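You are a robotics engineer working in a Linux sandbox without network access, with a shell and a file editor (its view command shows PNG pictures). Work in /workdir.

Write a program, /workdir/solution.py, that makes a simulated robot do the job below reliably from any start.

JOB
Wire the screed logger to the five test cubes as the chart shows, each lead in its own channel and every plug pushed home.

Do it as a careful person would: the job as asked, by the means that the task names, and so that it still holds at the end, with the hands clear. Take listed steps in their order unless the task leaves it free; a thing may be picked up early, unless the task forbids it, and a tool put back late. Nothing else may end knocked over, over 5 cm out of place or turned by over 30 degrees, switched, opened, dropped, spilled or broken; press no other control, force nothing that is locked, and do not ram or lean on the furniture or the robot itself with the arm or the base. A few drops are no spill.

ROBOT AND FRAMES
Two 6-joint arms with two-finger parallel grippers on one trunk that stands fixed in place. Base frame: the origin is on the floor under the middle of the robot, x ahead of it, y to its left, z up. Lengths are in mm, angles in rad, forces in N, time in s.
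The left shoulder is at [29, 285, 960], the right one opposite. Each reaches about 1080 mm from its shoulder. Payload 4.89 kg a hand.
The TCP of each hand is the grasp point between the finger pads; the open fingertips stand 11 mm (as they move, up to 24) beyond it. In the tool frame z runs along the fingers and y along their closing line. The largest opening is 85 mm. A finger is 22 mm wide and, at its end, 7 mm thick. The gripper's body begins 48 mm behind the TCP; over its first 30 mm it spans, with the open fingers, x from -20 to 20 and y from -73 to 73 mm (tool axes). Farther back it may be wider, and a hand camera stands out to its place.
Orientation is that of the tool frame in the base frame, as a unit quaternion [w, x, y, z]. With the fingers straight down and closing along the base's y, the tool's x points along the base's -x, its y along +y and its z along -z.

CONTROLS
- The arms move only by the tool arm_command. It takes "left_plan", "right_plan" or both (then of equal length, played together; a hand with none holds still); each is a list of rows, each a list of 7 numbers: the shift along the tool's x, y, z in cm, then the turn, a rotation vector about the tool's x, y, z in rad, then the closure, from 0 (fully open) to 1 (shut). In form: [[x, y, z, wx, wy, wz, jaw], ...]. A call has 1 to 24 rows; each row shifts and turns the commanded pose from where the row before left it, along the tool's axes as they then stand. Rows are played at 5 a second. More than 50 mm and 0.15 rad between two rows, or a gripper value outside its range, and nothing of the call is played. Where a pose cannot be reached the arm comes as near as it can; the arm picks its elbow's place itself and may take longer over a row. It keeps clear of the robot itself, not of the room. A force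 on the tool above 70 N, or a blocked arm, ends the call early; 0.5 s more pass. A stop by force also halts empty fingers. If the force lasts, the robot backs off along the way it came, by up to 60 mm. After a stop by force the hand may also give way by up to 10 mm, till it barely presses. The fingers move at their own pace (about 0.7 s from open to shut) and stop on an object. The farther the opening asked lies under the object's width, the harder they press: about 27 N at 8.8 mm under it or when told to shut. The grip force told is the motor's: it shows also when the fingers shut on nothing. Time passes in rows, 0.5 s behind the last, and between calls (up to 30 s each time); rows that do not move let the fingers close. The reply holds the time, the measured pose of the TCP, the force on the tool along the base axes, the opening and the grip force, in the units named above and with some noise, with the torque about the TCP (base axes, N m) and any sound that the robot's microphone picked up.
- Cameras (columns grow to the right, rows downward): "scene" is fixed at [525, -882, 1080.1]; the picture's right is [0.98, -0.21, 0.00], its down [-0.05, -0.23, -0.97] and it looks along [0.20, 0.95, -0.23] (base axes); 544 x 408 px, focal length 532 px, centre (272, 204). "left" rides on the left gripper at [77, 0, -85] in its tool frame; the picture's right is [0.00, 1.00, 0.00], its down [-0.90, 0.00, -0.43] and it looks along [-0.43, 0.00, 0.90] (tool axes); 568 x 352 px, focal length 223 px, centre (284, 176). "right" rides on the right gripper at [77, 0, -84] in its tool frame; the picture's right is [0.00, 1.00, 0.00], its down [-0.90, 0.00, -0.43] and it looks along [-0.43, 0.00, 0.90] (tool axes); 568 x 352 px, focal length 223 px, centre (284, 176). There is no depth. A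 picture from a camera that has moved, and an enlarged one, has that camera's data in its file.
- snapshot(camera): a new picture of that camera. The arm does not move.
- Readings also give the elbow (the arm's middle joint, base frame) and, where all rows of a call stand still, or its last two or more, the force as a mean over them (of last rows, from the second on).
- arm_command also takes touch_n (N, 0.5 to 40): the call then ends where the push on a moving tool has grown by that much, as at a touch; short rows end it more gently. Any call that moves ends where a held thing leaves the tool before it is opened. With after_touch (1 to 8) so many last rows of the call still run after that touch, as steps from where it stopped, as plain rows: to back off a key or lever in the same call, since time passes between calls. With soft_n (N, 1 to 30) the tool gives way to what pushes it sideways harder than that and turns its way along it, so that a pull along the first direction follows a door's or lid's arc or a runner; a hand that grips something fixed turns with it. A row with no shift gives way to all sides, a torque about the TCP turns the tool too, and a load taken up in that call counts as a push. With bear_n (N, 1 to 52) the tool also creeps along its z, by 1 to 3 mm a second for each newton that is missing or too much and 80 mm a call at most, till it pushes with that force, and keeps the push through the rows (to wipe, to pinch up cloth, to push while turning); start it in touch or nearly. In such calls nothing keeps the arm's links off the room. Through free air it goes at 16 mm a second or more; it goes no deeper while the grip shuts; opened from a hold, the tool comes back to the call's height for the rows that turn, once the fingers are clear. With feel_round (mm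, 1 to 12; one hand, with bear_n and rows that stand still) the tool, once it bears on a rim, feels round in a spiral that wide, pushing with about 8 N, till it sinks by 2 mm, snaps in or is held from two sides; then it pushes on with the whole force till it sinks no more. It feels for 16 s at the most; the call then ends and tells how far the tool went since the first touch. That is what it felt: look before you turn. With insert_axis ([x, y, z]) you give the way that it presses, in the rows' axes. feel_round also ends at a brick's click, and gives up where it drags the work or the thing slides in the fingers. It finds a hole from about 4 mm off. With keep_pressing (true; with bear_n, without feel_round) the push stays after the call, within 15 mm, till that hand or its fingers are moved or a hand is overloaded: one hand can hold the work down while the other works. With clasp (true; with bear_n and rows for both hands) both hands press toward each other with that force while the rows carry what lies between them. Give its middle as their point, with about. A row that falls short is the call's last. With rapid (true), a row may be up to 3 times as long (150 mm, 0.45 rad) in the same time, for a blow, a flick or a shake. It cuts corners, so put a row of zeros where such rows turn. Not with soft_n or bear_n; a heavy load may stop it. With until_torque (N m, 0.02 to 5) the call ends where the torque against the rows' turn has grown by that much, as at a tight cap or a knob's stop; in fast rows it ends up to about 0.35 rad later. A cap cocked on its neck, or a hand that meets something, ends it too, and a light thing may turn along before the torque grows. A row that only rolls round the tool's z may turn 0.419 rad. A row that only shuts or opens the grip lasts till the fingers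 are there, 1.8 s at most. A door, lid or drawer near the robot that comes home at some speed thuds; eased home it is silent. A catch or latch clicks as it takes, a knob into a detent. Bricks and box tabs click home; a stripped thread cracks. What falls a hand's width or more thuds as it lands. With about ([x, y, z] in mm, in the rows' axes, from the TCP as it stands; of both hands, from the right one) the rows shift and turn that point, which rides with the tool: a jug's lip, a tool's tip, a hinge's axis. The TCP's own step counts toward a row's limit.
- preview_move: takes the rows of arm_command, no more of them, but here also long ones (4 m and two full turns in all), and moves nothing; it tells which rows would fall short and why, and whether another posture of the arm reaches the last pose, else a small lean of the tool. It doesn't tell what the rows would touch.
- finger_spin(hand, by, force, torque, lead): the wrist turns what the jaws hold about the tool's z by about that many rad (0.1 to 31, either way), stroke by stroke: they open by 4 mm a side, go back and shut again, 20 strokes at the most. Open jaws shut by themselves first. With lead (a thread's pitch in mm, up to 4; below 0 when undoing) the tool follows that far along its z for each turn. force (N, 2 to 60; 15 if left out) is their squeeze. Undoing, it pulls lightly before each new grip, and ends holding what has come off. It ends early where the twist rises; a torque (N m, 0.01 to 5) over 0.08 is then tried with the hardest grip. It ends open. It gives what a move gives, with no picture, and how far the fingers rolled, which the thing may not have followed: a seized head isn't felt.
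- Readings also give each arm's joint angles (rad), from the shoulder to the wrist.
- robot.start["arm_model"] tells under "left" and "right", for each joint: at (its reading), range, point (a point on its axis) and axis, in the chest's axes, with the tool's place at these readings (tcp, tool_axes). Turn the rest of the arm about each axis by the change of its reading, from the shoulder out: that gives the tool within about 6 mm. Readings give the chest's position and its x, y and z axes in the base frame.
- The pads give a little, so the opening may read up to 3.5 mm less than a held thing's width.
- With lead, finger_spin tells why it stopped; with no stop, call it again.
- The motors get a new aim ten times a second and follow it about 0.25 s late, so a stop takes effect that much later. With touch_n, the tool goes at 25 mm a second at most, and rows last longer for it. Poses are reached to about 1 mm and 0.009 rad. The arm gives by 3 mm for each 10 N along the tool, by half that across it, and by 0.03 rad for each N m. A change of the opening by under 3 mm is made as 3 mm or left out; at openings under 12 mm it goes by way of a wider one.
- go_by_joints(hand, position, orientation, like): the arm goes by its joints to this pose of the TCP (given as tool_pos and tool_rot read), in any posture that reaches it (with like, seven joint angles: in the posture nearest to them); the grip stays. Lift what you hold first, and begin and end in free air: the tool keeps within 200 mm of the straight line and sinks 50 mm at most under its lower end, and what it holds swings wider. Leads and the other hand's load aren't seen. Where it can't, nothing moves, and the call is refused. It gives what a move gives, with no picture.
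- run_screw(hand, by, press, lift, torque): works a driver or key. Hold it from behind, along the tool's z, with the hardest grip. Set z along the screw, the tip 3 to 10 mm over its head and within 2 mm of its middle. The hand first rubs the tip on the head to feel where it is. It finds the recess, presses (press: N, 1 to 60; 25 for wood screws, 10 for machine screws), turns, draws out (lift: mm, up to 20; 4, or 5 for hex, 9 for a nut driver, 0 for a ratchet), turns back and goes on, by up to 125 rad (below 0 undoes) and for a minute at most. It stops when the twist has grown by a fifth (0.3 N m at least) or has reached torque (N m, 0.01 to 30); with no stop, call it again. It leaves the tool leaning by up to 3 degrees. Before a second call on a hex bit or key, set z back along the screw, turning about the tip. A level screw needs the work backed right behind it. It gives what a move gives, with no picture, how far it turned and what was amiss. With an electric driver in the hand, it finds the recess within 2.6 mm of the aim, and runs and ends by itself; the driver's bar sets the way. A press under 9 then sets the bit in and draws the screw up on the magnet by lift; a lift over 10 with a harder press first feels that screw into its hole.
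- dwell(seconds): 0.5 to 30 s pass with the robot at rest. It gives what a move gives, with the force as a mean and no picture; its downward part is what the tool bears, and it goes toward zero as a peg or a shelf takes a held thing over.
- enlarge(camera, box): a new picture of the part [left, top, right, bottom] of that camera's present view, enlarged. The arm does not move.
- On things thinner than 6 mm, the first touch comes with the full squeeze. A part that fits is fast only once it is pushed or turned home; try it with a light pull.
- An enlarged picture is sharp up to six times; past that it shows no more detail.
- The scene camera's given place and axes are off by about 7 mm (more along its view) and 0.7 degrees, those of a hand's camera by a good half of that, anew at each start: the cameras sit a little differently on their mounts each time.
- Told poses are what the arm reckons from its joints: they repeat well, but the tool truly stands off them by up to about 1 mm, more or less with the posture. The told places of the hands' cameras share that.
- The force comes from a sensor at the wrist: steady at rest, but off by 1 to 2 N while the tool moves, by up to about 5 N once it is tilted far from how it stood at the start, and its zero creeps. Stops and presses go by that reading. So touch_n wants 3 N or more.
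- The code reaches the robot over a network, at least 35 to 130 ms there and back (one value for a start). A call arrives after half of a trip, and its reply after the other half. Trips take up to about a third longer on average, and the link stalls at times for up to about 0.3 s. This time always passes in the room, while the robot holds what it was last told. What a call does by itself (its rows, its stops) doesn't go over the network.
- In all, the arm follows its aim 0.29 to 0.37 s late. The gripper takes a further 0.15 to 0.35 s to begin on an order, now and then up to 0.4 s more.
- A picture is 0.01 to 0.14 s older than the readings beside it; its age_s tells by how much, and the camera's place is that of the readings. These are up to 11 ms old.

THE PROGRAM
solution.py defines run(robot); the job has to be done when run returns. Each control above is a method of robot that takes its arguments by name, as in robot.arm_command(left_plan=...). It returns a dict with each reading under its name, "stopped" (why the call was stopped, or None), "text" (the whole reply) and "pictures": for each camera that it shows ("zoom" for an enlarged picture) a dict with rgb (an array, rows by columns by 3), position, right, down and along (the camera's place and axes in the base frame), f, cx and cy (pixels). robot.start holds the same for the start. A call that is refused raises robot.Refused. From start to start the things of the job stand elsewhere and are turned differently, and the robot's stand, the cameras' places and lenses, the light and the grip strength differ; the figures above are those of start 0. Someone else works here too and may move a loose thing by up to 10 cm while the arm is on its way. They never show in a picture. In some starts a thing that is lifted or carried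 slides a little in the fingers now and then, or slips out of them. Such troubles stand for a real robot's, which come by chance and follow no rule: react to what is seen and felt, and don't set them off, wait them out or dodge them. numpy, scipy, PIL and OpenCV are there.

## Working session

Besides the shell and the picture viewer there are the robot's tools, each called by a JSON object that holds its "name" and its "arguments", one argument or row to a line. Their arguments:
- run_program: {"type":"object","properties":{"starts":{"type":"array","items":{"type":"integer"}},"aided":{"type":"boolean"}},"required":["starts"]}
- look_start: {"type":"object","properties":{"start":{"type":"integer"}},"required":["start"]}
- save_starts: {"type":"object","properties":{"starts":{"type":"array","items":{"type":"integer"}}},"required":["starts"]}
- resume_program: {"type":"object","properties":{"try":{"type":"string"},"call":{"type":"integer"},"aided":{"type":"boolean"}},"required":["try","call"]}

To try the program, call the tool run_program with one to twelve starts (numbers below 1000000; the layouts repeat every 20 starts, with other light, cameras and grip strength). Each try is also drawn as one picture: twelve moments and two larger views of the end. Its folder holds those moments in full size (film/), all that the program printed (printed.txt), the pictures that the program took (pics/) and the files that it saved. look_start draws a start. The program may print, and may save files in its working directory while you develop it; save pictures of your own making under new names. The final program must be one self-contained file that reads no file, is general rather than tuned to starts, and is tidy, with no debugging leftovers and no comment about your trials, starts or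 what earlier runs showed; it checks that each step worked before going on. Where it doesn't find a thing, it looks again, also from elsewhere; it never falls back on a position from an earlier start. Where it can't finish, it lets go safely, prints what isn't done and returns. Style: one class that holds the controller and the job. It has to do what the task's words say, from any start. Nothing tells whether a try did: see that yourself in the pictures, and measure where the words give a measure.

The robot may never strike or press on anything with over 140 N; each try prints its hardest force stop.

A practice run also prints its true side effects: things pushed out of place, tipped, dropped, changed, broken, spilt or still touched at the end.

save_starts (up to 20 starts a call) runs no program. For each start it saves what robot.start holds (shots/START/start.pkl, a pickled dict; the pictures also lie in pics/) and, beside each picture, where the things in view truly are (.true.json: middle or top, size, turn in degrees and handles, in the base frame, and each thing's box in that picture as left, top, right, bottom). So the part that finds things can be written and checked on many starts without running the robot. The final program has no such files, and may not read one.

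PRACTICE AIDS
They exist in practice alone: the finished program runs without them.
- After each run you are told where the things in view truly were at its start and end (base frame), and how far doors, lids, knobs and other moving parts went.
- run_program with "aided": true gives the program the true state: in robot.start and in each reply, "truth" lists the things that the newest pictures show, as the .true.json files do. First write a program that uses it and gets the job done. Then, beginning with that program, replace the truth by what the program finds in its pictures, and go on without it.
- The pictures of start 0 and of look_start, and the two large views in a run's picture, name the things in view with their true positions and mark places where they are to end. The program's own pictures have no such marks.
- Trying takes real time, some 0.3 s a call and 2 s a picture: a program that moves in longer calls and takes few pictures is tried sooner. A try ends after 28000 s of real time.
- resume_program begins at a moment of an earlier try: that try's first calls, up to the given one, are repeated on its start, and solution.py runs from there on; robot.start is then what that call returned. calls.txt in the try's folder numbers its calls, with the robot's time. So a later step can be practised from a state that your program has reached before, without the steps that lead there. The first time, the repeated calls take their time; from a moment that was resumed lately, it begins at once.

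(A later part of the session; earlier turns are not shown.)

```bash
cd /workdir && sed -n 1,420p src/e_job.py
```

```text
# ---------------------------------------------------------------- the job

class Wiring:
    """Moves the arms, looks through their cameras and wires the logger. A step that does not
    work raises RuntimeError, and the job then goes on from a new look at the bench."""

    def __init__(self, robot):
        self.robot = robot
        self.readings = robot.start
        self.openings = dict.fromkeys(SIDE, WIDEST)
        self.camera_errors = {hand: np.zeros(6) for hand in SIDE}
        self.cameras = {}
        for hand in SIDE:
            view, (place, axes) = self.view_of(hand, robot.start["pictures"][hand]), self.pose(hand)
            view.told_place, view.told_axes = (view.told_place - place) @ axes, axes.T @ view.told_axes
            self.cameras[hand] = view
        self.aims = {hand: self.pose(hand)[0] for hand in SIDE}
        self.held = None
        self.sounds = ""
        self.cubes, self.channels, self.sockets = [], [], []
        self.face = self.bench = self.pattern = None
        self.views, self.snags = [], []
        self.blind_rounds = 0

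    # ------------------------------------------------------------ moving

    def pose(self, hand):
        w, x, y, z = self.readings[f"{hand}_tool_rot"]
        return np.array(self.readings[f"{hand}_tool_pos"], float), Rotation.from_quat([x, y, z, w]).as_matrix()

    def rows(self, hand, poses, step, turn=0.12):
        """Rows that lead the tool along straight lines through the poses."""
        rows, place, axes = [], self.aims[hand], self.pose(hand)[1]
        for goal, goal_axes in poses:
            twist = Rotation.from_matrix(axes.T @ goal_axes).as_rotvec()
            count = int(max(np.linalg.norm(goal - place) / step, np.linalg.norm(twist) / turn)) + 1
            for done in range(count):
                shift = (goal - place) @ axes @ Rotation.from_rotvec(twist * done / count).as_matrix()
                rows.append([*(shift / count / 10).tolist(), *(twist / count).tolist(), self.closure(hand)])
            place, axes = goal, goal_axes
        return rows

    def closure(self, hand):
        return float(1 - self.openings[hand] / WIDEST)

    def play(self, hand, rows, **limits):
        """Play the rows; tells whether a touch ended them."""
        for first in range(0, len(rows), 24):
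            self.readings = self.robot.arm_command(**{f"{hand}_plan": rows[first:first + 24]}, **limits)
            self.sounds += " ".join(line for line in self.readings["text"].splitlines() if line.startswith("heard"))
            stop = self.readings["stopped"]
            if stop:
                self.aims[hand] = self.pose(hand)[0]
            if stop and limits and "as much as was asked" in stop:
                return True
            if stop:
                raise RuntimeError(f"the {hand} hand was stopped ({stop})")
        return False

    def move(self, hand, *poses, step=40, **limits):
        """Go through the poses and come to rest; tells whether a touch ended the move. The arm
        stops a little off its aim each time, so the aim is kept apart from the measured place."""
        if self.play(hand, self.rows(hand, poses, step) + [[0.0] * 6 + [self.closure(hand)]], **limits):
            return True
        miss = self.pose(hand)[0] - poses[-1][0]
        self.aims[hand] = poses[-1][0] + miss * (0.4 if np.linalg.norm(miss) < 2.5 else 1.0)
        return False

    def shift(self, hand, by, step, **limits):
        return self.move(hand, (self.aims[hand] + by, self.pose(hand)[1]), step=step, **limits)

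    def travel(self, hand, place, axes):
        """Go to a pose by a way that leads over everything on the bench."""
        (start, start_axes), poses = self.pose(hand), []
        floor = self.bench + TRAVEL_HEIGHT
        if start[2] < floor:
            poses.append((start + start_axes[:, 2] * (floor - start[2]) / start_axes[2, 2], start_axes))
        if place[2] < floor:
            poses.append((place + axes[:, 2] * (floor - place[2]) / axes[2, 2], axes))
        self.move(hand, *poses, (place, axes))

    def park(self, hand):
        place = np.array([560.0, 420.0 * SIDE[hand], 1020.0])
        if np.linalg.norm(self.pose(hand)[0] - place) > 30:
            self.travel(hand, place, hand_axes(0.0, 0.2))

    def take_turn(self, hand):
        """Make room for a hand by parking the other one."""
        for other in SIDE.keys() - {hand}:
            self.park(other)
        return hand

    def set_opening(self, hand, opening):
        self.openings[hand] = opening
        self.play(hand, [[0.0] * 6 + [self.closure(hand)]] * 2)
        return self.readings[f"{hand}_opening"]

    def reaches(self, hand, *poses):
        rows = self.rows(hand, poses, np.inf, np.inf)
        return "would fall short" not in self.robot.preview_move(**{f"{hand}_plan": rows})["text"]

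    # ------------------------------------------------------------ looking

    def view_of(self, hand, picture):
        axes = np.stack([picture[key] for key in ("right", "down", "along")], axis=1)
        view = SimpleNamespace(hand=hand, rgb=np.asarray(picture["rgb"], np.float32), f=picture["f"],
                               centre=np.array([picture["cx"], picture["cy"]]) - 0.5, shades=None, smooth=None,
                               told_place=np.array(picture["position"], float),
                               told_axes=Rotation.from_matrix(axes).as_matrix())
        mount(view, self.camera_errors[hand])
        return view

    def look(self, hand, points=None, margin=0.0):
        """A new picture; with points, one that is enlarged to them and a margin in mm."""
        if points is None:
            return self.view_of(hand, self.robot.snapshot(camera=hand)["pictures"][hand])
        camera, (place, axes) = SimpleNamespace(**vars(self.cameras[hand])), self.pose(hand)
        camera.told_place, camera.told_axes = place + axes @ camera.told_place, axes @ camera.told_axes
        mount(camera, self.camera_errors[hand])
        points = np.reshape(points, (-1, 3))
        pixels, size = project(camera, points), np.array(camera.rgb.shape[1::-1])
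        extent = np.ptp(pixels, axis=0) + 2 * margin / pixel_size(camera, points.mean(axis=0))
        half = size * np.clip(np.max(extent / size), 1 / 6, 1) / 2
        middle = np.clip((pixels.min(axis=0) + pixels.max(axis=0)) / 2, half, size - half)
        box = np.round(np.r_[middle - half, middle + half]).astype(int).tolist()
        return self.view_of(hand, self.robot.enlarge(camera=hand, box=box)["pictures"]["zoom"])

    def aim_camera(self, hand, place, axes):
        """Bring the camera to a place, with the tool's axes as given and the fingers out of the way."""
        self.travel(self.take_turn(hand), place - axes @ CAMERA_PLACE, axes)
        self.set_opening(hand, WIDEST)

    @staticmethod
    def hand_near(place):
        return "left" if place[1] > 0 else "right"

    # ------------------------------------------------------------ getting to know the bench

    def find_sockets(self):
        """Rough places of the cubes' sockets and then the channels, each from left to right."""
        for ahead, aside, height in ((620, 230, 1020), (560, 180, 1060), (660, 300, 1040), (520, 260, 980)):
            views = []
            for hand, side in SIDE.items():
                self.move(hand, (np.array([ahead, side * aside, height], float), hand_axes(0.0, 0.52)))
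                views.append(self.look(hand))
            collars = pair_collars(*views)
            if len(collars) != 5:
                continue
            matches = [match_socket(view, np.median(collars, axis=0), 0.0, "channels", (300, 15), 1.0)
                       for view in views]
            if min(score for _, score in matches) > 0.5:
                middle = cross_rays([(view, point) for view, (point, _) in zip(views, matches)])
                return np.r_[collars, middle + np.outer(np.arange(2, -3, -1), [0, CHANNEL_PITCH, 0])], views
        raise RuntimeError("the sockets were not found")

    def calibrate(self):
        """Look at the sockets from many sides, to learn their places and how the cameras sit."""
        points, views = self.find_sockets()
        self.bench = np.median(points[:, 2]) - SOCKET_HEIGHT
        middle = points[7]
        for hand, side in SIDE.items():
            self.take_turn(hand)
            aside = np.clip(side * middle[1] + 90, 40, 200)
            for back, out, up, yaw, tilt, roll in CALIBRATION_VIEWS:
                place = np.array([middle[0] - back, side * (aside + out), middle[2] + up])
                self.travel(hand, place, hand_axes(side * yaw, tilt, roll))
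                self.set_opening(hand, WIDEST)
                views.append(self.look(hand))
        for search in (14, 4):
            sights = []
            for view, (index, point) in itertools.product(views, enumerate(points)):
                found, score = match_socket(view, point, 0.0, "collar" if index < 5 else "disc", search)
                if score > 0.8:
                    sights.append((view, index, project(view, found)))
            self.camera_errors, points, misfit = adjust_cameras(sights, points)
            for view in views:
                mount(view, self.camera_errors[view.hand])
        if misfit > 1.5 or len(sights) < 40:
            raise RuntimeError("the views of the sockets do not agree")
        self.face, self.bench = np.median(points[:, 0]), np.median(points[:, 2]) - SOCKET_HEIGHT
        sockets = [SimpleNamespace(kind="cube" if index < 5 else "channel", place=point, yaw=0.0, colour=None,
                                   label=None, partner=None, plug=None, state="empty", gap=0.0, doubted=False,
                                   shifts=0, setbacks=0) for index, point in enumerate(points)]
        self.cubes, self.channels, self.pattern = sockets[:5], sockets[5:], None

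    def inspect_cube(self, cube):
        """Measure a cube's place and turn. Its label, once read, tells it from its neighbours."""
        hand = self.hand_near(cube.place)
        for offset, margin in (([-170, 0, 170], 48), ([-190, 30, 170], 70), ([-240, -30, 240], 150)):
            self.aim_camera(hand, cube.place + offset, hand_axes(0.0, 0.38))
            for place, yaw, label in cubes_near(self.look(hand, cube.place, margin), cube.place, margin - 40):
                if cube.label is None or label[0] @ cube.label[0] > 0.6:
                    cube.place, cube.yaw, cube.label = place, yaw, label
                    return
        raise RuntimeError("a cube was not found")

    def inspect_logger(self, middle):
        """Learn the logger's lettering, or measure by it where the logger has got to."""
        hand = self.hand_near(middle.place)
        for offset, margin in (([-170, 0, 190], 70), ([-240, 30, 260], 150)):
            self.aim_camera(hand, middle.place + offset, hand_axes(0.0, 0.38))
            view = self.look(hand, middle.place + 20 * UP, margin)
            if self.pattern is None:
                self.pattern = lettering(view, middle.place, middle.yaw)
                return
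            place, yaw, score = find_lettering(view, self.pattern, middle.place)
            if score > 0.6:
                for index, channel in enumerate(self.channels):
                    channel.place, channel.yaw = place + (2 - index) * CHANNEL_PITCH * frame(yaw)[:, 1], yaw
                return
        raise RuntimeError("the logger was not found")

    def settle(self, socket):
        """See where a socket's cube, or the logger, stands and slide it back against the batten if
        it is off it, so that it stays put under the push of a plug."""
        socket.doubted = False
        if socket.kind == "cube":
            middle, inspect, askew = socket, self.inspect_cube, 0.035
        else:
            middle, inspect, askew = self.channels[2], self.inspect_logger, 0.015
        inspect(middle)
        hand, axes = self.hand_near(middle.place), hand_axes(0.0, 0.45)
        for _ in range(5):
            if abs(middle.yaw) < askew and middle.place[0] > self.face - 2:
                return
            start = middle.place - axes @ [-FINGER_HALF_WIDTH, 0, FINGER_REACH] - [16, 0, 2]
            self.openings[self.take_turn(hand)] = 31.0
            self.travel(hand, start + 40 * UP, axes)
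            if self.move(hand, (start, axes), touch_n=5):
                raise RuntimeError(f"something is in the way before a {socket.kind}")
            self.shift(hand, [self.face + 20 - middle.place[0], 0, 0], 2, touch_n=16)
            self.shift(hand, [-12, 0, 0], 10)
            inspect(middle)

    def learn_chart(self):
        """Read the chart and give each socket the colour of its lead."""
        logger = self.channels[2].place
        hand = self.hand_near(logger)
        for offset, tilt in (([-130, 0, 420], 0.62), ([-170, 90, 360], 0.75), ([-170, -90, 360], 0.75),
                             ([-260, 0, 480], 0.7)):
            self.aim_camera(hand, logger + offset, hand_axes(0.0, tilt))
            view = self.look(hand)
            bars = chart_bars(view)
            if bars is None:
                continue
            ends = np.array(list(bars.values()))
            pixels = np.concatenate([ends[:, 0], ends[:, 0] + 2.15 * (ends[:, 1] - ends[:, 0])])
            chart = read_chart(self.look(hand, view.place + 400 * ray(view, pixels), 60))
            order = chart and match_words([name for _, name in chart], [cube.label for cube in self.cubes])
            if order:
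                for channel, (colour, _), index in zip(self.channels, chart, order):
                    cube = self.cubes[index]
                    channel.colour, channel.partner, cube.colour, cube.partner = colour, cube, colour, channel
                self.sockets = self.cubes + self.channels
                return
        raise RuntimeError("the chart could not be read")

    # ------------------------------------------------------------ taking stock

    def look_over_bench(self, attempt):
        """Views from above of the strip of bench before the sockets; each attempt has its own."""
        sides = [socket.place[1] for socket in self.sockets]
        low, high = min(sides) - 140, max(sides) + 140
        self.views = []
        for hand, side in SIDE.items():
            middle = (low + high) / 2 + side * (high - low) / 4
            wider = 60 * min(attempt, 2)
            strip = lattice([self.face - 245 - wider, self.face], middle + np.array([-215 - wider, 215 + wider]),
                            [self.bench])
            camera = np.array([self.face - 125, middle + (0, 45, -45)[attempt % 3], self.bench + 335 + wider])
            self.aim_camera(hand, camera, hand_axes(0.0, -0.12))
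            self.views.append(self.look(hand, strip))
            self.park(hand)

    def view_over(self, place):
        return min(self.views, key=lambda view: abs(view.place[1] - place[1]))

    @staticmethod
    def seat(socket, gap=0.0):
        """The pose of a plug in a socket, with a gap between its barrel and the face."""
        return level(socket.place - (BARREL_END + gap) * frame(socket.yaw)[:, 0], socket.yaw)

    def check_socket(self, socket, view):
        """Whether the socket's plug is "home" or stands "proud", or the socket is "empty"."""
        home = self.seat(socket)
        fits = [fit_plug([view], socket.colour, self.seat(socket, gap), home, [20, 2, 0.2, 0.05, 0.02, 0.01],
                         (2.5, 2.0, 1.5)) for gap in (0, 4, 8, 12)]
        pose, met = max(fits, key=lambda fit: fit[1])
        if plug_likeness(view, self.bench, socket.colour, pose[None])[0] < max(0.25, 0.95 - met):
            return "empty"
        socket.gap = (home - pose)[:3] @ frame(socket.yaw)[:, 0]
        return "home" if socket.gap < 2.5 else "proud"

    def check_sockets(self):
        """Look closely at each socket that the views do not show as it is thought to be."""
        for socket in self.sockets:
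            if self.check_socket(socket, self.view_over(socket.place)) != socket.state:
                self.attempt(self.settle, socket)
                hand = self.hand_near(socket.place)
                self.aim_camera(hand, socket.place + [-110, 0, 190], hand_axes(0.0, 0.2))
                socket.state = self.check_socket(socket, self.look(hand, socket.place - [22, 0, 0], 38))

    def find_loose_plugs(self):
        """Give each empty socket the plug on the bench that is meant for it, so that no lead crosses itself."""
        for channel in self.channels:
            ends = sorted((channel, channel.partner), key=lambda socket: socket.place[1])
            free = [socket for socket in ends if socket.state == "empty"]
            taken = [self.seat(socket)[:3] for socket in ends if socket.state != "empty"]
            found = []
            for view in self.views if free else ():
                images = [at_height(view, project(view, place), self.bench + PLUG_RADIUS) for place in taken]
                found += find_plugs(view, self.bench, channel.colour, lambda place: place[0] < self.face - 8
                                    and all(np.linalg.norm(place - image) > 24 for image in images))
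            for plug in found:
                plug.score -= 0.04 * self.snags_at(plug.pose)
            plugs = sorted(distinct_plugs(found)[:len(free)], key=lambda plug: plug.pose[1])
            if len(plugs) < len(free):
                free.sort(key=lambda socket: sum(abs(socket.place[1] - plug.pose[1]) for plug in plugs))
            channel.plug = channel.partner.plug = None
            for socket, plug in zip(free, plugs):
                socket.plug = plug

    def snags_at(self, pose):
        """How often a plug could not be found or got hold of near a pose."""
        return sum(np.linalg.norm(place - pose[:3]) < 15 for place in self.snags)

    def grip_for(self, plug, view):
        others = [socket.plug for socket in self.sockets if socket.plug and socket.plug is not plug]
        return best_grip(view, self.bench, self.face, plug, others, self.snags)

    # ------------------------------------------------------------ choosing the next move

    def lead_end(self, socket):
        """Where the plug for a socket is now."""
        return socket.plug.pose if socket.plug else self.seat(socket)

    def other_loose(self, socket):
        """The sockets of the other leads whose plugs lie on the bench."""
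        return [other for other in self.sockets if other.plug and other.colour != socket.colour]

    def spread(self, socket, pose):
        """How far apart a lead's ends are with the socket's plug at a pose; below 0 they cross."""
        return (pose[1] - self.lead_end(socket.partner)[1]) * np.sign(socket.place[1] - socket.partner.place[1])

    def cord_with(self, socket, pose):
        return cord_shape(pose, self.lead_end(socket.partner))

    def move_cost(self, socket):
        """How awkward it is to fill a socket next: for its own plug and for those that its cord will pass."""
        plug, seat = socket.plug, self.seat(socket)
        sides = plug.pose[1], seat[1], self.lead_end(socket.partner)[1]
        cost = 8 * self.grip_for(plug, self.view_over(plug.pose)).cost + 2 * (1 - plug.score)
        for other in self.other_loose(socket):
            cost += 2 * cover(self.cord_with(socket, seat), other.plug.pose)
            cost += (min(sides) < other.plug.pose[1] < max(sides)) * (1.5 if other.partner.plug else 0.4)
        if socket.partner.plug:
            cost += 0.3 + 12 * (self.spread(socket, seat) < LEAST_SPREAD)
        return cost + socket.setbacks + abs(seat[1] - plug.pose[1]) / 500

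    def spot_cost(self, socket, pose):
        """How bad a pose is for a socket's plug to wait in, given the cords there are and will be."""
        cost = 20 * clutter(self.view_over(pose), self.bench, pose, socket.colour) + self.snags_at(pose)
        for channel in self.channels:
            ends = channel, channel.partner
            if channel.colour != socket.colour:
                cost += 0.7 * cover(cord_shape(*map(self.seat, ends)), pose)
                cost += 3 * any(not end.plug for end in ends) * cover(cord_shape(*map(self.lead_end, ends)), pose)
        for other in self.other_loose(socket):
            cost += 1.5 * cover(self.cord_with(socket, pose), other.plug.pose)
            cost += 3 * cover(pose[None, :2], other.plug.pose, 48)
        spread = self.spread(socket, pose)
        cost += max(LEAST_SPREAD - spread, 0) / 4 + max(spread - 200, 0) / 20
        return cost + np.linalg.norm(pose[:2] - socket.plug.pose[:2]) / 150

    def best_spot(self, socket, cord=None):
        """Where a socket's plug should wait, clear of a coming cord, with the cost of that spot."""
        places = lattice(self.face - np.array([70, 85, 100, 125]), socket.plug.pose[1] + span(-132, 132, 6),
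                         [self.bench + PLUG_RADIUS])
        sides = [other.place[1] for other in self.sockets]
        spots = [level(place) for place in places if min(sides) - 140 < place[1] < max(sides) + 110]
        costs = [self.spot_cost(socket, spot) + (0 if cord is None else 5 * cover(cord, spot)) for spot in spots]
        return spots[np.argmin(costs)], min(costs)

    def next_move(self):
        """A socket whose plug is to be moved, and the spot to which it must give way, if it must."""
        socket = min((socket for socket in self.sockets if socket.plug), key=self.move_cost)
        cord = self.cord_with(socket, self.seat(socket))
        for other in self.other_loose(socket):
            if other.shifts < 2 and cover(cord, other.plug.pose) > 0.7:
                spot, cost = self.best_spot(other, cord)
                if cost < 3.0:
                    return other, spot
        return socket, None

    def choose_hand(self, start, goal):
        """Park both hands, and choose one, with its tilt, that reaches grips at both poses."""
        for hand in SIDE:
            self.park(hand)
        hands = sorted(SIDE, key=lambda hand: -SIDE[hand] * (start[1] + 2 * goal[1]))
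        for tilt, hand in itertools.product(GRIP_TILTS, hands):
            if self.reaches(hand, *(grip_pose(pose, tilt, back) for pose in (start, goal) for back in (45, 0))):
                return hand, tilt
        raise RuntimeError("no hand reaches far enough")

    # ------------------------------------------------------------ handling a plug

    def measure_plug(self, hand, plug, tilt):
        """Measure a plug in close-ups from straight above and from behind, which leave the hand over
        it. Gives the grip to take."""
        axes = grip_pose(plug.pose, tilt)[1]
        self.aim_camera(hand, plug.pose[:3] - 200 * axes[:, 2], axes)
        above = self.look(hand, plug.pose[:3], 54)
        found = find_plugs(above, self.bench, plug.colour, lambda place: np.linalg.norm(place - plug.pose[:3]) < 25)
        if not found:
            raise RuntimeError(f"the {plug.colour} plug is not where it was seen")
        pose = min(found, key=lambda other: np.linalg.norm(other.pose - plug.pose) / 50 - other.score).pose
        plug.pose, _ = fit_plug([above], plug.colour, pose, pose, [20, 20, 2, 0.5, 0.05, 0.03])
        grip = self.grip_for(plug, above)
        self.openings[hand] = BARREL_GRIP.opening
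        self.travel(hand, *grip_pose(plug.pose, tilt, 70))
```

```bash
cd /workdir && sed -n 420,700p src/e_job.py
```

```text
        self.travel(hand, *grip_pose(plug.pose, tilt, 70))
        behind = self.look(hand, plug.pose[:3], 30)
        fits = []
        for rise in (0, 3, 6, 10):
            place = at_height(above, project(above, plug.pose[:3]), self.bench + PLUG_RADIUS + rise)
            fits.append(fit_plug([above, behind], plug.colour, np.r_[place, plug.pose[3:]], plug.pose,
                                 [20, 20, 5, 0.5, 0.1, 0.03]))
        pose, met = max(fits, key=lambda fit: fit[1])
        if met > 0.45:
            plug.pose = pose
        elif not self.snags_at(plug.pose):
            raise RuntimeError(f"the {plug.colour} plug cannot be made out")
        return grip

    def take_hold(self, hand, pose, tilt, grip):
        """Lower the fingers on both sides of a plug, down to the bench, and shut them on it."""
        place, axes = grip_pose(pose, tilt, 0, grip)
        down = axes[:, 2]
        if grip.opening != self.openings[hand]:
            self.set_opening(hand, grip.opening + 10)
            self.openings[hand] = grip.opening
        if self.move(hand, (place - 45 * down, axes), (place - 18 * down, axes), step=10, touch_n=5):
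            raise RuntimeError("the fingers met something on the way down")
        self.move(hand, (place - 16 * down, axes))
        for force in (3.5, 8):
            touched = self.move(hand, (place + 2.5 * down, axes), step=1.5, touch_n=force)
            if (place - self.pose(hand)[0]) @ down < 4.8:
                break
        else:
            self.set_opening(hand, grip.opening + 16)
            self.shift(hand, -45 * down, 15)
            raise RuntimeError("the fingers came down on something, and have spread to push it aside")
        if touched:
            self.shift(hand, -0.8 * down, 1)
        least, most = (grip.width - 1.2, grip.width + 1.2) if grip.firm else (NOTHING_HELD, grip.width + 2.5)
        if not least < self.set_opening(hand, 0.0) < most:
            raise RuntimeError("the fingers did not close on the plug alone")
        place, axes = self.pose(hand)
        self.held = SimpleNamespace(hand=hand, offset=(pose[:3] - place) @ axes * [1, 0, 1],
                                    axis=unit(frame(*pose[3:5])[:, 0] @ axes * [1, 0, 1]))

    def pick_up(self, plug, goal):
        """Grip a plug with a hand that also reaches the goal, and back its pin out from under any cord.
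        Tells whether the grip is firm."""
        grip = None
        try:
            hand, tilt = self.choose_hand(plug.pose, goal)
            grip = self.measure_plug(hand, plug, tilt)
            self.take_hold(hand, plug.pose, tilt, grip)
            start = self.held_pose()
            raised = start[:3] + 6 * UP
            self.move(hand, self.holding(raised, start[3]), step=6, touch_n=12)
            if grip.station < 0:
                self.tow(self.holding(raised - 28 * frame(start[3])[:, 0], start[3]))
        except RuntimeError:
            self.snags.append(grip.centre if grip else plug.pose[:3])
            raise
        return grip.firm

    def held_pose(self):
        place, axes = self.pose(self.held.hand)
        return np.r_[place + axes @ self.held.offset, heading(axes @ self.held.axis), 1.0]

    def holding(self, place, yaw):
        """The tool's pose that has the held plug level at a place."""
        axes = frame(yaw) @ frame(*self.held_pose()[3:5]).T @ self.pose(self.held.hand)[1]
        return place - axes @ self.held.offset, axes

    def tow(self, *poses):
        """Move the held plug through tool poses, and give way if its cord pulls back."""
        hand = self.held.hand
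        if self.move(hand, *poses, step=10, touch_n=TUG):
            self.shift(hand, 15 * unit(np.add(self.readings[f"{hand}_ft_force"], 1e-3)) * [1, 1, 0], 5, touch_n=TUG)
            raise RuntimeError("the lead is caught")

    def carry(self, goal, yaw):
        """Take the held plug to a place. The longer the way, the higher its cord is lifted over the others."""
        start = self.held_pose()
        height = self.bench + CARRY_HEIGHT + min(0.15 * abs(goal[1] - start[1]), 35)
        first, last = (np.r_[min(place[0], self.face - PIN_END - 12), place[1], height] for place in (start, goal))
        self.tow(self.holding(first, start[3]), self.holding(last, yaw), self.holding(goal, yaw))

    def let_go(self, hand):
        self.held = None
        self.set_opening(hand, max(self.openings[hand], BARREL_GRIP.opening + 2))
        self.shift(hand, -45 * self.pose(hand)[1][:, 2], 15)

    def lay_down(self):
        """Put the held plug on the bench, clear of the sockets."""
        hand, pose = self.held.hand, self.held_pose()
        if self.readings[f"{hand}_opening"] > NOTHING_HELD:
            if pose[0] > self.face - 65:
                self.shift(hand, [self.face - 75 - pose[0], 0, 0], 5, touch_n=TUG)
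            self.shift(hand, (self.bench + PLUG_RADIUS - 3 - pose[2]) * UP, 3, touch_n=3.5)
        self.let_go(hand)

    # ------------------------------------------------------------ putting a plug in

    def sight_held(self, colour, other):
        """Look how the plug sits in the fingers; the view also takes in another point."""
        hand, prior = self.held.hand, self.held_pose()
        if abs(self.readings[f"{hand}_opening"] - 2 * PLUG_RADIUS) > 2:
            raise RuntimeError("the plug has left the fingers")
        ahead = frame(*prior[3:5])[:, 0]
        view = self.look(hand, [prior[:3] + BOOT[0][0] * ahead, other], 6)
        spread = [4, 2, 2, 0.02, 0.08, 0.02]
        pose, met = fit_plug([view], colour, prior, prior, spread, gripped=True)
        if met < 0.75:
            starts = [prior + np.r_[slide * ahead, 0, pitch, 0]
                      for slide, pitch in lattice(span(-12, 12, 4), span(-0.4, 0.4, 0.2))]
            fits = [fit_plug([view], colour, start, start, spread, gripped=True) for start in starts]
            pose, met = max([(pose, met + 0.03)] + fits, key=lambda fit: fit[1])
        if met < 0.45:
            raise RuntimeError("the plug cannot be made out in the fingers")
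        place, axes = self.pose(hand)
        self.held.offset, self.held.axis = (pose[:3] - place) @ axes, frame(*pose[3:5])[:, 0] @ axes
        return view

    def find_hole(self, socket):
        """Rest the pin on the face under the socket, where a picture shows the way from one to
        the other free of any error in depth. Gives the plug's place with the pin at the hole."""
        hand, ahead = self.held.hand, frame(socket.yaw)[:, 0]
        under = socket.place - PIN_END * ahead - FEEL_DROP * UP
        self.move(hand, self.holding(under - 7 * ahead, socket.yaw), step=4, touch_n=4)
        if not self.move(hand, self.holding(under + 8 * ahead, socket.yaw), step=0.8, touch_n=3):
            raise RuntimeError("the pin did not meet the face")
        view = self.sight_held(socket.colour, socket.place + 4 * UP)
        pose = self.held_pose()
        tip = plug_points(pose, [PIN_END, 0, 0])
        guess = socket.place + ahead * ((tip - socket.place) @ ahead)
        hole, score = match_socket(view, guess, socket.yaw, "rim", 6, 0.1)
        if score < 0.4:
            raise RuntimeError("the socket cannot be made out")
        return pose[:3] + hole - tip + RIM_HEIGHT * UP

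    def enter(self, socket):
        """Bring the held plug's pin into its socket; gives the way that is left to go."""
        hand, ahead = self.held.hand, frame(socket.yaw)[:, 0]
        self.carry(socket.place - (PIN_END + 14) * ahead - FEEL_DROP * UP, socket.yaw)
        self.sight_held(socket.colour, socket.place)
        for _ in range(3):
            mouth = self.find_hole(socket)
            self.shift(hand, -3 * ahead, 3)
            axes = self.pose(hand)[1]
            place = mouth - axes @ self.held.offset
            self.move(hand, (place - 2 * ahead, axes), step=4)
            self.move(hand, (place + 5.5 * ahead, axes), step=0.8, touch_n=10)
            if (self.pose(hand)[0] - place) @ ahead > 2.5:
                return PIN_END - BARREL_END - (self.aims[hand] - place) @ ahead
            self.shift(hand, -5 * ahead, 3)
        raise RuntimeError("the pin did not go in")

    def push_home(self, socket, way):
        """Push the held plug on until it has snapped in and bears on the face. One that does not snap in,
        and does not hold against a light pull, is drawn out again."""
        hand, ahead = self.held.hand, frame(socket.yaw)[:, 0]
        self.sounds = ""
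        for length in (way + 1.5, 2.5, 2.5, 2.5):
            self.shift(hand, length * ahead, 1.5, touch_n=HARDEST_PUSH)
            push = -np.dot(self.readings[f"{hand}_ft_force"], ahead)
            if push > (FIRM_PUSH if "snap" in self.sounds else HARDEST_PUSH):
                break
        self.shift(hand, -PUSH_GIVE * push * ahead, 3)
        if "snap" not in self.sounds and not self.shift(hand, -24 * ahead, 1.2, touch_n=3.5):
            socket.state = "empty"
            raise RuntimeError(f"the {socket.colour} plug did not snap in")
        socket.state, socket.doubted = "home", "snap" not in self.sounds
        self.let_go(hand)

    def move_plug(self, socket, spot):
        """Plug a socket's plug in. With a spot, or where no firm grip can be had, lay it there or
        somewhere else in the open."""
        firm = self.pick_up(socket.plug, self.seat(socket, -8) if spot is None else spot)
        if spot is None and firm:
            socket.doubted = True
            self.push_home(socket, self.enter(socket))
            return
        if spot is None:
            self.snags.append(socket.plug.pose[:3])
            spot, _ = self.best_spot(socket)
        socket.shifts += 1
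        self.carry(spot[:3] + 12 * UP, spot[3])
        self.lay_down()

    def push_again(self, socket):
        """Take hold of a plug that stands proud and push it home."""
        pose = self.seat(socket, socket.gap)
        hand, tilt = self.choose_hand(pose, self.seat(socket, -8))
        self.openings[hand], socket.doubted = BARREL_GRIP.opening, True
        self.travel(hand, *grip_pose(pose, tilt, 50))
        self.take_hold(hand, pose, tilt, BARREL_GRIP)
        self.push_home(socket, socket.gap)

    # ------------------------------------------------------------ the whole job

    def get_clear(self):
        """Let go safely of whatever is held and park both hands."""
        if self.held:
            self.lay_down()
        for hand in SIDE:
            if self.openings[hand] < BARREL_GRIP.opening:
                self.let_go(hand)
            if self.bench is not None:
                self.park(hand)
        return True

    def prepare(self):
        self.calibrate()
        for socket in self.cubes + self.channels[:1]:
            self.settle(socket)
        self.learn_chart()

    def work(self):
        """Take stock and make one move; tells whether the job is done."""
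        if not self.sockets:
            self.prepare()
        for socket in self.sockets:
            if socket.doubted:
                self.settle(socket)
        self.look_over_bench(self.blind_rounds)
        self.check_sockets()
        if all(socket.state == "home" for socket in self.sockets):
            return True
        self.find_loose_plugs()
        proud = [socket for socket in self.sockets if socket.state == "proud" and socket.setbacks < 6]
        if not proud and not any(socket.plug for socket in self.sockets):
            self.blind_rounds += 1
            raise RuntimeError("no loose plug was found")
        self.blind_rounds = 0
        socket, spot = (proud[0], None) if proud else self.next_move()
        try:
            if proud:
                self.push_again(socket)
            else:
                self.move_plug(socket, spot)
        except RuntimeError:
            socket.setbacks += 1
            raise
        return False

    def attempt(self, step, *arguments):
        """Carry out a step and give its result, or None after a setback."""
        try:
            return step(*arguments)
        except (RuntimeError, self.robot.Refused) as setback:
            self.report(f"Setback: {setback}.")
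            return None

    @staticmethod
    def report(text):
        print(text)

    def run(self):
        for _ in range(MOST_ROUNDS):
            done = self.attempt(self.work)
            for _ in range(3):
                if self.attempt(self.get_clear) is not None:
                    break
            if done or self.blind_rounds > 5:
                break
        if not self.sockets:
            self.report("Not done: no lead is plugged in, as the sockets or the chart could not be made out.")
        for socket in self.sockets:
            if socket.state != "home":
                self.report(f"Not done: the {socket.colour} lead is not home in its {socket.kind}.")


def run(robot):
    Wiring(robot).run()
```

```bash
cd /workdir && cat src/a_geo.py src/c_plug.py
```

```text
"""Wire the screed logger to the five test cubes as the chart shows.

The hand cameras are calibrated on the sockets, the chart is matched to the cube labels, and
then one plug after another is found, gripped from above, lined up by sight and pushed home.
Lengths are in mm and angles in rad; a plug's place is the middle of its barrel.
"""
import itertools
from types import SimpleNamespace

import cv2
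import numpy as np
from scipy.optimize import least_squares, linear_sum_assignment
from scipy.spatial.transform import Rotation

UP = np.array([0.0, 0.0, 1.0])
SIDE = {"left": 1, "right": -1}
COLOURS = ("red", "yellow", "blue", "green", "white")

# The gripper.
WIDEST, NOTHING_HELD = 85.0, 1.2
FINGER_REACH, FINGER_HALF_WIDTH, FINGER_THICKNESS = 24.0, 11.0, 7.0
CAMERA_PLACE = np.array([77.0, 0.0, -85.0])

# A plug: its outline as (place along the axis, radius), with the pin at the positive end.
BARREL = ((-15.0, 6.0), (-14.0, 6.9), (14.4, 6.9), (15.0, 6.3))
BOOT = ((-25.0, 2.55), (-15.0, 4.15))
PLUG_RADIUS, BARREL_END, PIN_END = 7.0, 15.0, 29.0

# The sockets and what carries them.
SOCKET_HEIGHT, CHANNEL_PITCH = 35.0, 38.0
RIM_RADIUS, RIM_HEIGHT, DISC_RADIUS, COLLAR_RADIUS = 2.6, 0.6, 9.0, 15.0

# How the work is done. Heights are over the bench.
TRAVEL_HEIGHT, CARRY_HEIGHT = 135.0, 62.0
GRIP_TILTS = (0.24, 0.36, 0.48)
BARREL_GRIP = SimpleNamespace(station=-4.0, aside=0.0, width=2 * PLUG_RADIUS, opening=21.0, firm=True)
# Places along a plug where it can be gripped, each with the radius there and a handicap.
# Only the first two are firm enough to push it home; the others serve to move it into the open.
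GRIP_STATIONS = ((-4, 7, 0.0), (-8, 7, 0.02), (-14, 7, 0.15), (-20, 7, 0.17), (4, 7, 0.15), (12, 7, 0.17),
                 (19, 7, 0.2), (-28, 4.2, 0.17), (-34, 3, 0.25), (31, 2, 0.25))
TUG = 4.5  # a cord that is pulled harder than this drags its cube or the logger along
FEEL_DROP = 5.5  # how far under its socket a pin first feels for the face
FIRM_PUSH, HARDEST_PUSH = 10.0, 28.0
PUSH_GIVE = 0.2  # how far the arm yields to each newton
LEAST_SPREAD = 52.0  # nearer together than this, the ends of a lead get in each other's way
MOST_ROUNDS = 45
# Tool poses for calibration: back from, outward of and up from the sockets; yaw, tilt and roll.
CALIBRATION_VIEWS = ((120, 0, 125, 0.0, 0.26, 0.0), (120, -60, 125, 0.6, 0.26, 0.0), (160, 100, 125, -0.6, 0.35, 0.0),
                     (180, 0, 105, 0.0, 0.78, 0.0), (120, 0, 175, 0.0, 0.35, 0.6), (120, 0, 175, 0.0, 0.35, -0.6),
                     (95, 0, 125, 0.0, 0.0, 0.0))


# ---------------------------------------------------------------- geometry

def unit(v):
    return v / np.linalg.norm(v, axis=-1, keepdims=True)


def wrap(angle):
    return (angle + np.pi) % (2 * np.pi) - np.pi


def span(low, high, step):
    return np.arange(low, high + step / 2, step)


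def frame(yaw, pitch=0.0):
    """Axes (ahead, left, up) of a thing that is turned by yaw and has its nose up by pitch."""
    yaw, pitch = np.broadcast_arrays(yaw, pitch)
    cy, sy, cp, sp = np.cos(yaw), np.sin(yaw), np.cos(pitch), np.sin(pitch)
    columns = (cy * cp, sy * cp, sp), (-sy, cy, 0 * cy), (-cy * sp, -sy * sp, cp)
    return np.stack([np.stack(column, -1) for column in columns], -1)


def heading(axis):
    """The yaw and pitch of a direction."""
    return np.arctan2(axis[1], axis[0]), np.arctan2(axis[2], np.hypot(axis[0], axis[1]))


def hand_axes(yaw, tilt, roll=0.0):
    """Tool axes with the fingers down, leaning ahead by tilt, and the camera behind them."""
    return frame(yaw, tilt) @ np.diag([-1.0, 1.0, -1.0]) @ frame(roll)


def face_grid(centre, yaw, across, up):
    """Points of an upright face, laid out as one who stands before it sees them."""
    return centre - across[None, :, None] * frame(yaw)[:, 1] + up[:, None, None] * UP


def lattice(*ranges):
    return np.stack(np.meshgrid(*ranges, indexing="ij"), -1).reshape(-1, len(ranges))


def mount(view, error):
    """Correct the told place and axes of a view by its camera's mounting error."""
    view.place = view.told_place + view.told_axes @ error[:3]
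    view.axes = view.told_axes @ Rotation.from_rotvec(error[3:]).as_matrix()


def project(view, points):
    local = (points - view.place) @ view.axes
    return view.centre + view.f * local[..., :2] / np.maximum(local[..., 2:], 1e-3)


def ray(view, pixels):
    flat = (np.asarray(pixels, float) - view.centre) / view.f
    return unit(np.concatenate([flat, np.ones_like(flat[..., :1])], -1) @ view.axes.T)


def at_height(view, pixels, z):
    direction = ray(view, pixels)
    return view.place + direction * (z - view.place[2]) / np.minimum(direction[..., 2:], -1e-3)


def in_picture(view, pixels, margin=1):
    size = np.array(view.rgb.shape[1::-1])
    return np.all((pixels >= margin) & (pixels <= size - 1 - margin), axis=-1)


def pick(image, pixels):
    """Values of an image between its pixels; zero outside it."""
    count = pixels.size // 2
    maps = np.resize(pixels.astype(np.float32), (count // 512 + 1, 512, 2))
    values = cv2.remap(image, maps, None, cv2.INTER_LINEAR)
    return values.reshape(-1, *image.shape[2:])[:count].reshape(pixels.shape[:-1] + image.shape[2:])


def pixel_size(view, point):
    return np.linalg.norm(point - view.place) / view.f


def cross_rays(sights, prior=None, spread=None):
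    """The point nearest to the rays from views through points, drawn toward a prior."""
    matrix, vector = np.zeros((3, 3)), np.zeros(3)
    for view, point in sights:
        direction = unit(point - view.place)
        weight = (np.eye(3) - np.outer(direction, direction)) / 0.15 ** 2
        matrix, vector = matrix + weight, vector + weight @ view.place
    if prior is not None:
        weight = np.diag(1 / np.square(spread))
        matrix, vector = matrix + weight, vector + weight @ prior
    return np.linalg.solve(matrix, vector)


def peak(values, index):
    """The place of a maximum between the samples."""
    if not 0 < index < len(values) - 1:
        return float(index)
    before, top, after = values[index - 1:index + 2]
    return index + 0.5 * (before - after) / min(before - 2 * top + after, -1e-9)


def local_maxima(image, size, floor):
    rows, columns = np.nonzero((image == cv2.dilate(image, np.ones((size, size)))) & (image > floor))
    return np.stack([columns, rows], 1)[np.argsort(-image[rows, columns])]


def blur(image, sigma):
    return cv2.GaussianBlur(image, (0, 0), sigma)


# ---------------------------------------------------------------- plugs

def level(place, yaw=0.0):
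    """The pose of a level plug. A pose is x, y, z, yaw, pitch and a girth, which allows for the
    barrel's facets."""
    return np.r_[place[:3], yaw, 0.0, 1.0]


def plug_points(pose, points):
    """Base-frame places of a plug's own points."""
    return pose[:3] + np.multiply(points, [1, pose[5], pose[5]]) @ frame(*pose[3:5]).T


def shades(view, bench):
    """Maps of a view, from 0 to 1: for each lead's colour, for all but that one, and "dark"."""
    if view.shades is None:
        rgb = blur(balanced(view), 0.7)
        low, high = rgb.min(axis=-1), rgb.max(axis=-1)
        glare = np.clip((high - 190) / 30, 0, 1)
        maps = {colour: np.clip((1.25 + 2.5 * glare) * (tint(rgb, colour) - 0.1), 0, 1) for colour in COLOURS[:4]}
        shrink = max(1, round(3 * view.f / max(view.place[2] - bench, 80)))
        ground = cv2.medianBlur(np.clip(high[::shrink, ::shrink], 0, 255).astype(np.uint8), 21)
        ground = cv2.resize(ground.astype(np.float32), low.shape[::-1]) + 1
        rise = (low - ground) / np.clip(np.minimum(0.7 * ground, 252 - ground), 15, None)
        maps["white"] = np.clip((rise - 0.15) / 0.25, 0, 1) * np.clip((low / (high + 1) - 0.65) / 0.1, 0, 1)
        maps["dark"] = np.clip((0.7 - high / ground) / 0.25, 0, 1)
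        for colour in COLOURS:
            maps["not " + colour] = np.max([maps[other] for other in COLOURS if other != colour], axis=0)
        view.shades = maps
    return view.shades


def plug_likeness(view, bench, colour, poses):
    """How much a view looks like a plug at each of many poses, up to about 1. Allows for the
    parts that other leads may hide."""
    maps, axes = shades(view, bench), np.swapaxes(frame(poses[:, 3]), 1, 2)

    def sample(shade, along, across):
        return pick(maps[shade], project(view, poses[:, None, :3] + lattice(along, across, [0.0]) @ axes))

    def bare(shade, along, across):
        """For each point, how far it has neither the shade nor another lead over it."""
        return np.clip(1 - sample(shade, along, across) - 0.7 * sample("not " + colour, along, across), 0, 1)

    along, across = span(-11, 12, 4.6), [-4.2, 0, 4.2]
    barrel = np.minimum(1 - 1.5 * bare(colour, along, across).mean(axis=1),
                        1.6 * sample(colour, along, across).mean(axis=1))
    boot = 1 - bare("dark", [-22, -19.5, -17], [-1.5, 1.5]).mean(axis=1)
    flanks = sample(colour, [-12, -4, 4, 12], [-10, 10]).mean(axis=1)
    flanks += sample(colour, [19, 24], [-4, 4]).mean(axis=1) / 2
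    cord = sample(colour, [-29, -32], [0]).mean(axis=1)
    return np.maximum(barrel, 0) * (0.6 + 0.3 * boot + 0.1 * cord) - 0.4 * flanks


def match_plug(view, bench, colour, place):
    """The likeliest plug of a colour that lies on the bench near a place."""
    yaw = 0.0
    for shifts, turns in ((span(-10, 10, 2.5), span(-180, 168, 12)), (span(-2, 2, 1), span(-12, 12, 3))):
        tries = lattice(shifts, shifts, [0.0], np.radians(turns)) + [*place, yaw]
        scores = plug_likeness(view, bench, colour, tries) - 0.1 * np.maximum(-np.cos(tries[:, 3]), 0)
        place, yaw = tries[scores.argmax(), :3], wrap(tries[scores.argmax(), 3])
    return SimpleNamespace(colour=colour, pose=level(place, yaw), score=float(scores.max()))


def find_plugs(view, bench, colour, wanted):
    """Plugs of a colour that lie on the bench where wanted(place) holds, the likeliest first.
    A second search, with the clear finds blotted out, tells apart plugs that touch."""
    shade, height = shades(view, bench)[colour].copy(), bench + PLUG_RADIUS
    scale = view.f / (view.place[2] - height)
    matches = {}
    for _ in range(2):
        for pixel in local_maxima(blur(shade, 3.5 * scale), int(12 * scale) | 1, 0.38)[:30]:
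            place = at_height(view, pixel, height)
            if tuple(pixel) not in matches and wanted(place):
                matches[tuple(pixel)] = match_plug(view, bench, colour, place)
        for plug in matches.values():
            if plug.score > 0.7:
                corners = plug_points(plug.pose, [[17, 8, 0], [17, -8, 0], [-17, -8, 0], [-17, 8, 0]])
                cv2.fillConvexPoly(shade, np.round(project(view, corners)).astype(np.int32), 0)
    return distinct_plugs([plug for plug in matches.values() if plug.score > 0.35])


def distinct_plugs(plugs):
    """The plugs, the likeliest first, without those that share a barrel or a boot with a likelier one."""
    kept = []
    for plug in sorted(plugs, key=lambda plug: -plug.score):
        parts = [plug_points(other.pose, [[0, 0, 0], [-20, 0, 0]]) for other in [plug] + kept]
        if all(np.all(np.linalg.norm(parts[0] - other, axis=1) > [12, 9]) for other in parts[1:]):
            kept.append(plug)
    return kept


def grip_pose(pose, tilt, back=0.0, grip=BARREL_GRIP):
    """The tool's pose for gripping a plug, or one that is drawn back from it along the fingers."""
    axes = hand_axes(pose[3], tilt + pose[4])
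    depth = (PLUG_RADIUS - 0.7 - FINGER_HALF_WIDTH * np.sin(tilt)) / np.cos(tilt)
    return plug_points(pose, [grip.station, grip.aside, 0]) + (depth - FINGER_REACH - back) * axes[:, 2], axes


def plug_outline(view, pose):
    """Points on the visible outlines of the barrel and the boot, in the plug's own axes, with
    their outward normals in the picture and a flag for those of the boot."""
    axes, angles = frame(*pose[3:5]), np.linspace(0, 2 * np.pi, 36, endpoint=False)
    parts = []
    for profile in (BARREL, BOOT):
        corners = np.concatenate([np.c_[np.full(36, along), radius * np.cos(angles), radius * np.sin(angles)]
                                  for along, radius in profile])
        pixels = project(view, pose[:3] + corners @ axes.T)
        hull = cv2.convexHull(pixels.astype(np.float32), returnPoints=False).ravel()
        edges = pixels[np.roll(hull, -1)] - pixels[hull]
        normals = unit(edges[:, ::-1] * [1, -1])
        normals *= np.sign(np.sum(normals * (pixels[hull] - pixels.mean(axis=0))))
        run = np.r_[0, np.cumsum(np.linalg.norm(edges, axis=1))]
        marks = np.arange(0, run[-1], 0.7 / pixel_size(view, pose[:3]))
        edge = np.searchsorted(run, marks, side="right") - 1
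        share = ((marks - run[edge]) / (run[edge + 1] - run[edge]))[:, None]
        points = corners[hull][edge] * (1 - share) + corners[np.roll(hull, -1)][edge] * share
        parts.append((points, normals[edge], pixels[hull], normals))
    from_behind = (view.place - pose[:3]) @ axes[:, 0] < BARREL[0][0]
    near, far = (1, 0) if from_behind else (0, 1)
    pixels = project(view, pose[:3] + parts[far][0] @ axes.T)
    outside = np.einsum("nmk,mk->nm", pixels[:, None] - parts[near][2], parts[near][3]).max(axis=1)
    shown = [np.ones(len(part[0]), bool) for part in parts]
    shown[far] = outside * pixel_size(view, pose[:3]) > 0.7
    shown[1] &= parts[1][0][:, 0] > BOOT[0][0] + 0.5
    points, normals = (np.concatenate([part[k][keep] for part, keep in zip(parts, shown)]) for k in (0, 1))
    return points, normals, np.arange(len(points)) >= shown[0].sum()


def plug_edges(view, colour, pose, reach, gripped):
    """Where the picture has the edges of a plug's outline, up to reach mm from the pose's.
    The sides of a gripped barrel are left out, as the pads mirror them."""
    points, normals, of_boot = plug_outline(view, pose)
    size = pixel_size(view, pose[:3])
    pixels = project(view, plug_points(pose, points))
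    keep = in_picture(view, pixels, 3)
    if gripped:
        keep &= (points[:, 0] < BARREL[1][0] + 0.2) | (points[:, 0] > BARREL[2][0] - 0.2)
    points, normals, of_boot, pixels = points[keep], normals[keep], of_boot[keep], pixels[keep]
    if view.smooth is None:
        view.smooth = blur(balanced(view), 0.8)
    steps = np.arange(-np.ceil(reach / size) - 2, np.ceil(reach / size) + 3)
    lines = pixels[:, None] + steps[:, None] * normals[:, None]
    rgb = np.mean([pick(view.smooth, lines + aside * normals[:, None, ::-1] * [1, -1])
                   for aside in (-1.5, 0, 1.5)], axis=0)
    inner, outer = rgb[:, :-2], rgb[:, 2:]
    light = np.maximum(inner, outer).max(axis=(1, 2))[:, None] + 30
    if colour == "white":
        fall = np.abs(inner - outer).max(axis=-1) * np.where(inner.min(axis=-1) > outer.min(axis=-1), 1, 0.4)
    else:
        hue = {"red": (1, -0.5, -0.5), "yellow": (0.5, 0.5, -1), "blue": (-0.7, -0.3, 1), "green": (-0.4, 1, -0.6)}
        fall = np.maximum(inner @ hue[colour], -0.05 * light) - np.maximum(outer @ hue[colour], -0.05 * light)
    strength = np.where(of_boot[:, None], outer.max(axis=-1) - inner.max(axis=-1), fall) / light
    best = np.argmax(strength * np.exp(-0.5 * (steps[1:-1] * size / reach) ** 2), axis=1)
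    offsets = np.array([np.clip(peak(row, k) - k, -1, 1) + steps[k + 1] for row, k in zip(strength, best)])
    clear = strength[np.arange(len(best)), best] > 0.025
    return points, normals, pixels + offsets.reshape(-1, 1) * normals, clear


def fit_plug(views, colour, start, prior, spread, reaches=(2.5, 1.8, 1.2, 0.8, 0.5), gripped=False):
    """Fit a plug's pose to its edges in views. Gives the pose and the share of the outline met."""
    pose, nudges = np.array(start, float), np.diag([0.01, 0.01, 0.01, 1e-3, 1e-3, 1e-3])
    for reach in reaches:
        edges = [plug_edges(view, colour, pose, reach, gripped) for view in views]
        clear = np.concatenate([edge[3] for edge in edges])
        if clear.sum() < 20:
            return pose, 0.0

        def misses(trial):
            return np.concatenate([np.sum((project(view, plug_points(trial, points)) - pixels) * normals, axis=1)
                                   * pixel_size(view, pose[:3])
                                   for view, (points, normals, pixels, _) in zip(views, edges)])

        for _ in range(3):
            miss = misses(pose)
            slopes = np.stack([(misses(pose + nudge) - miss) / nudge.sum() for nudge in nudges], axis=1)
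            weights = clear / (1 + (miss / (0.3 * reach)) ** 2) / 0.3 ** 2
            pose = pose - np.linalg.solve(slopes.T @ (slopes * weights[:, None]) + np.diag(1 / np.square(spread)),
                                          slopes.T @ (weights * miss) + (pose - prior) / np.square(spread))
    return pose, float(np.mean(clear & (np.abs(misses(pose)) < 0.25)))
```

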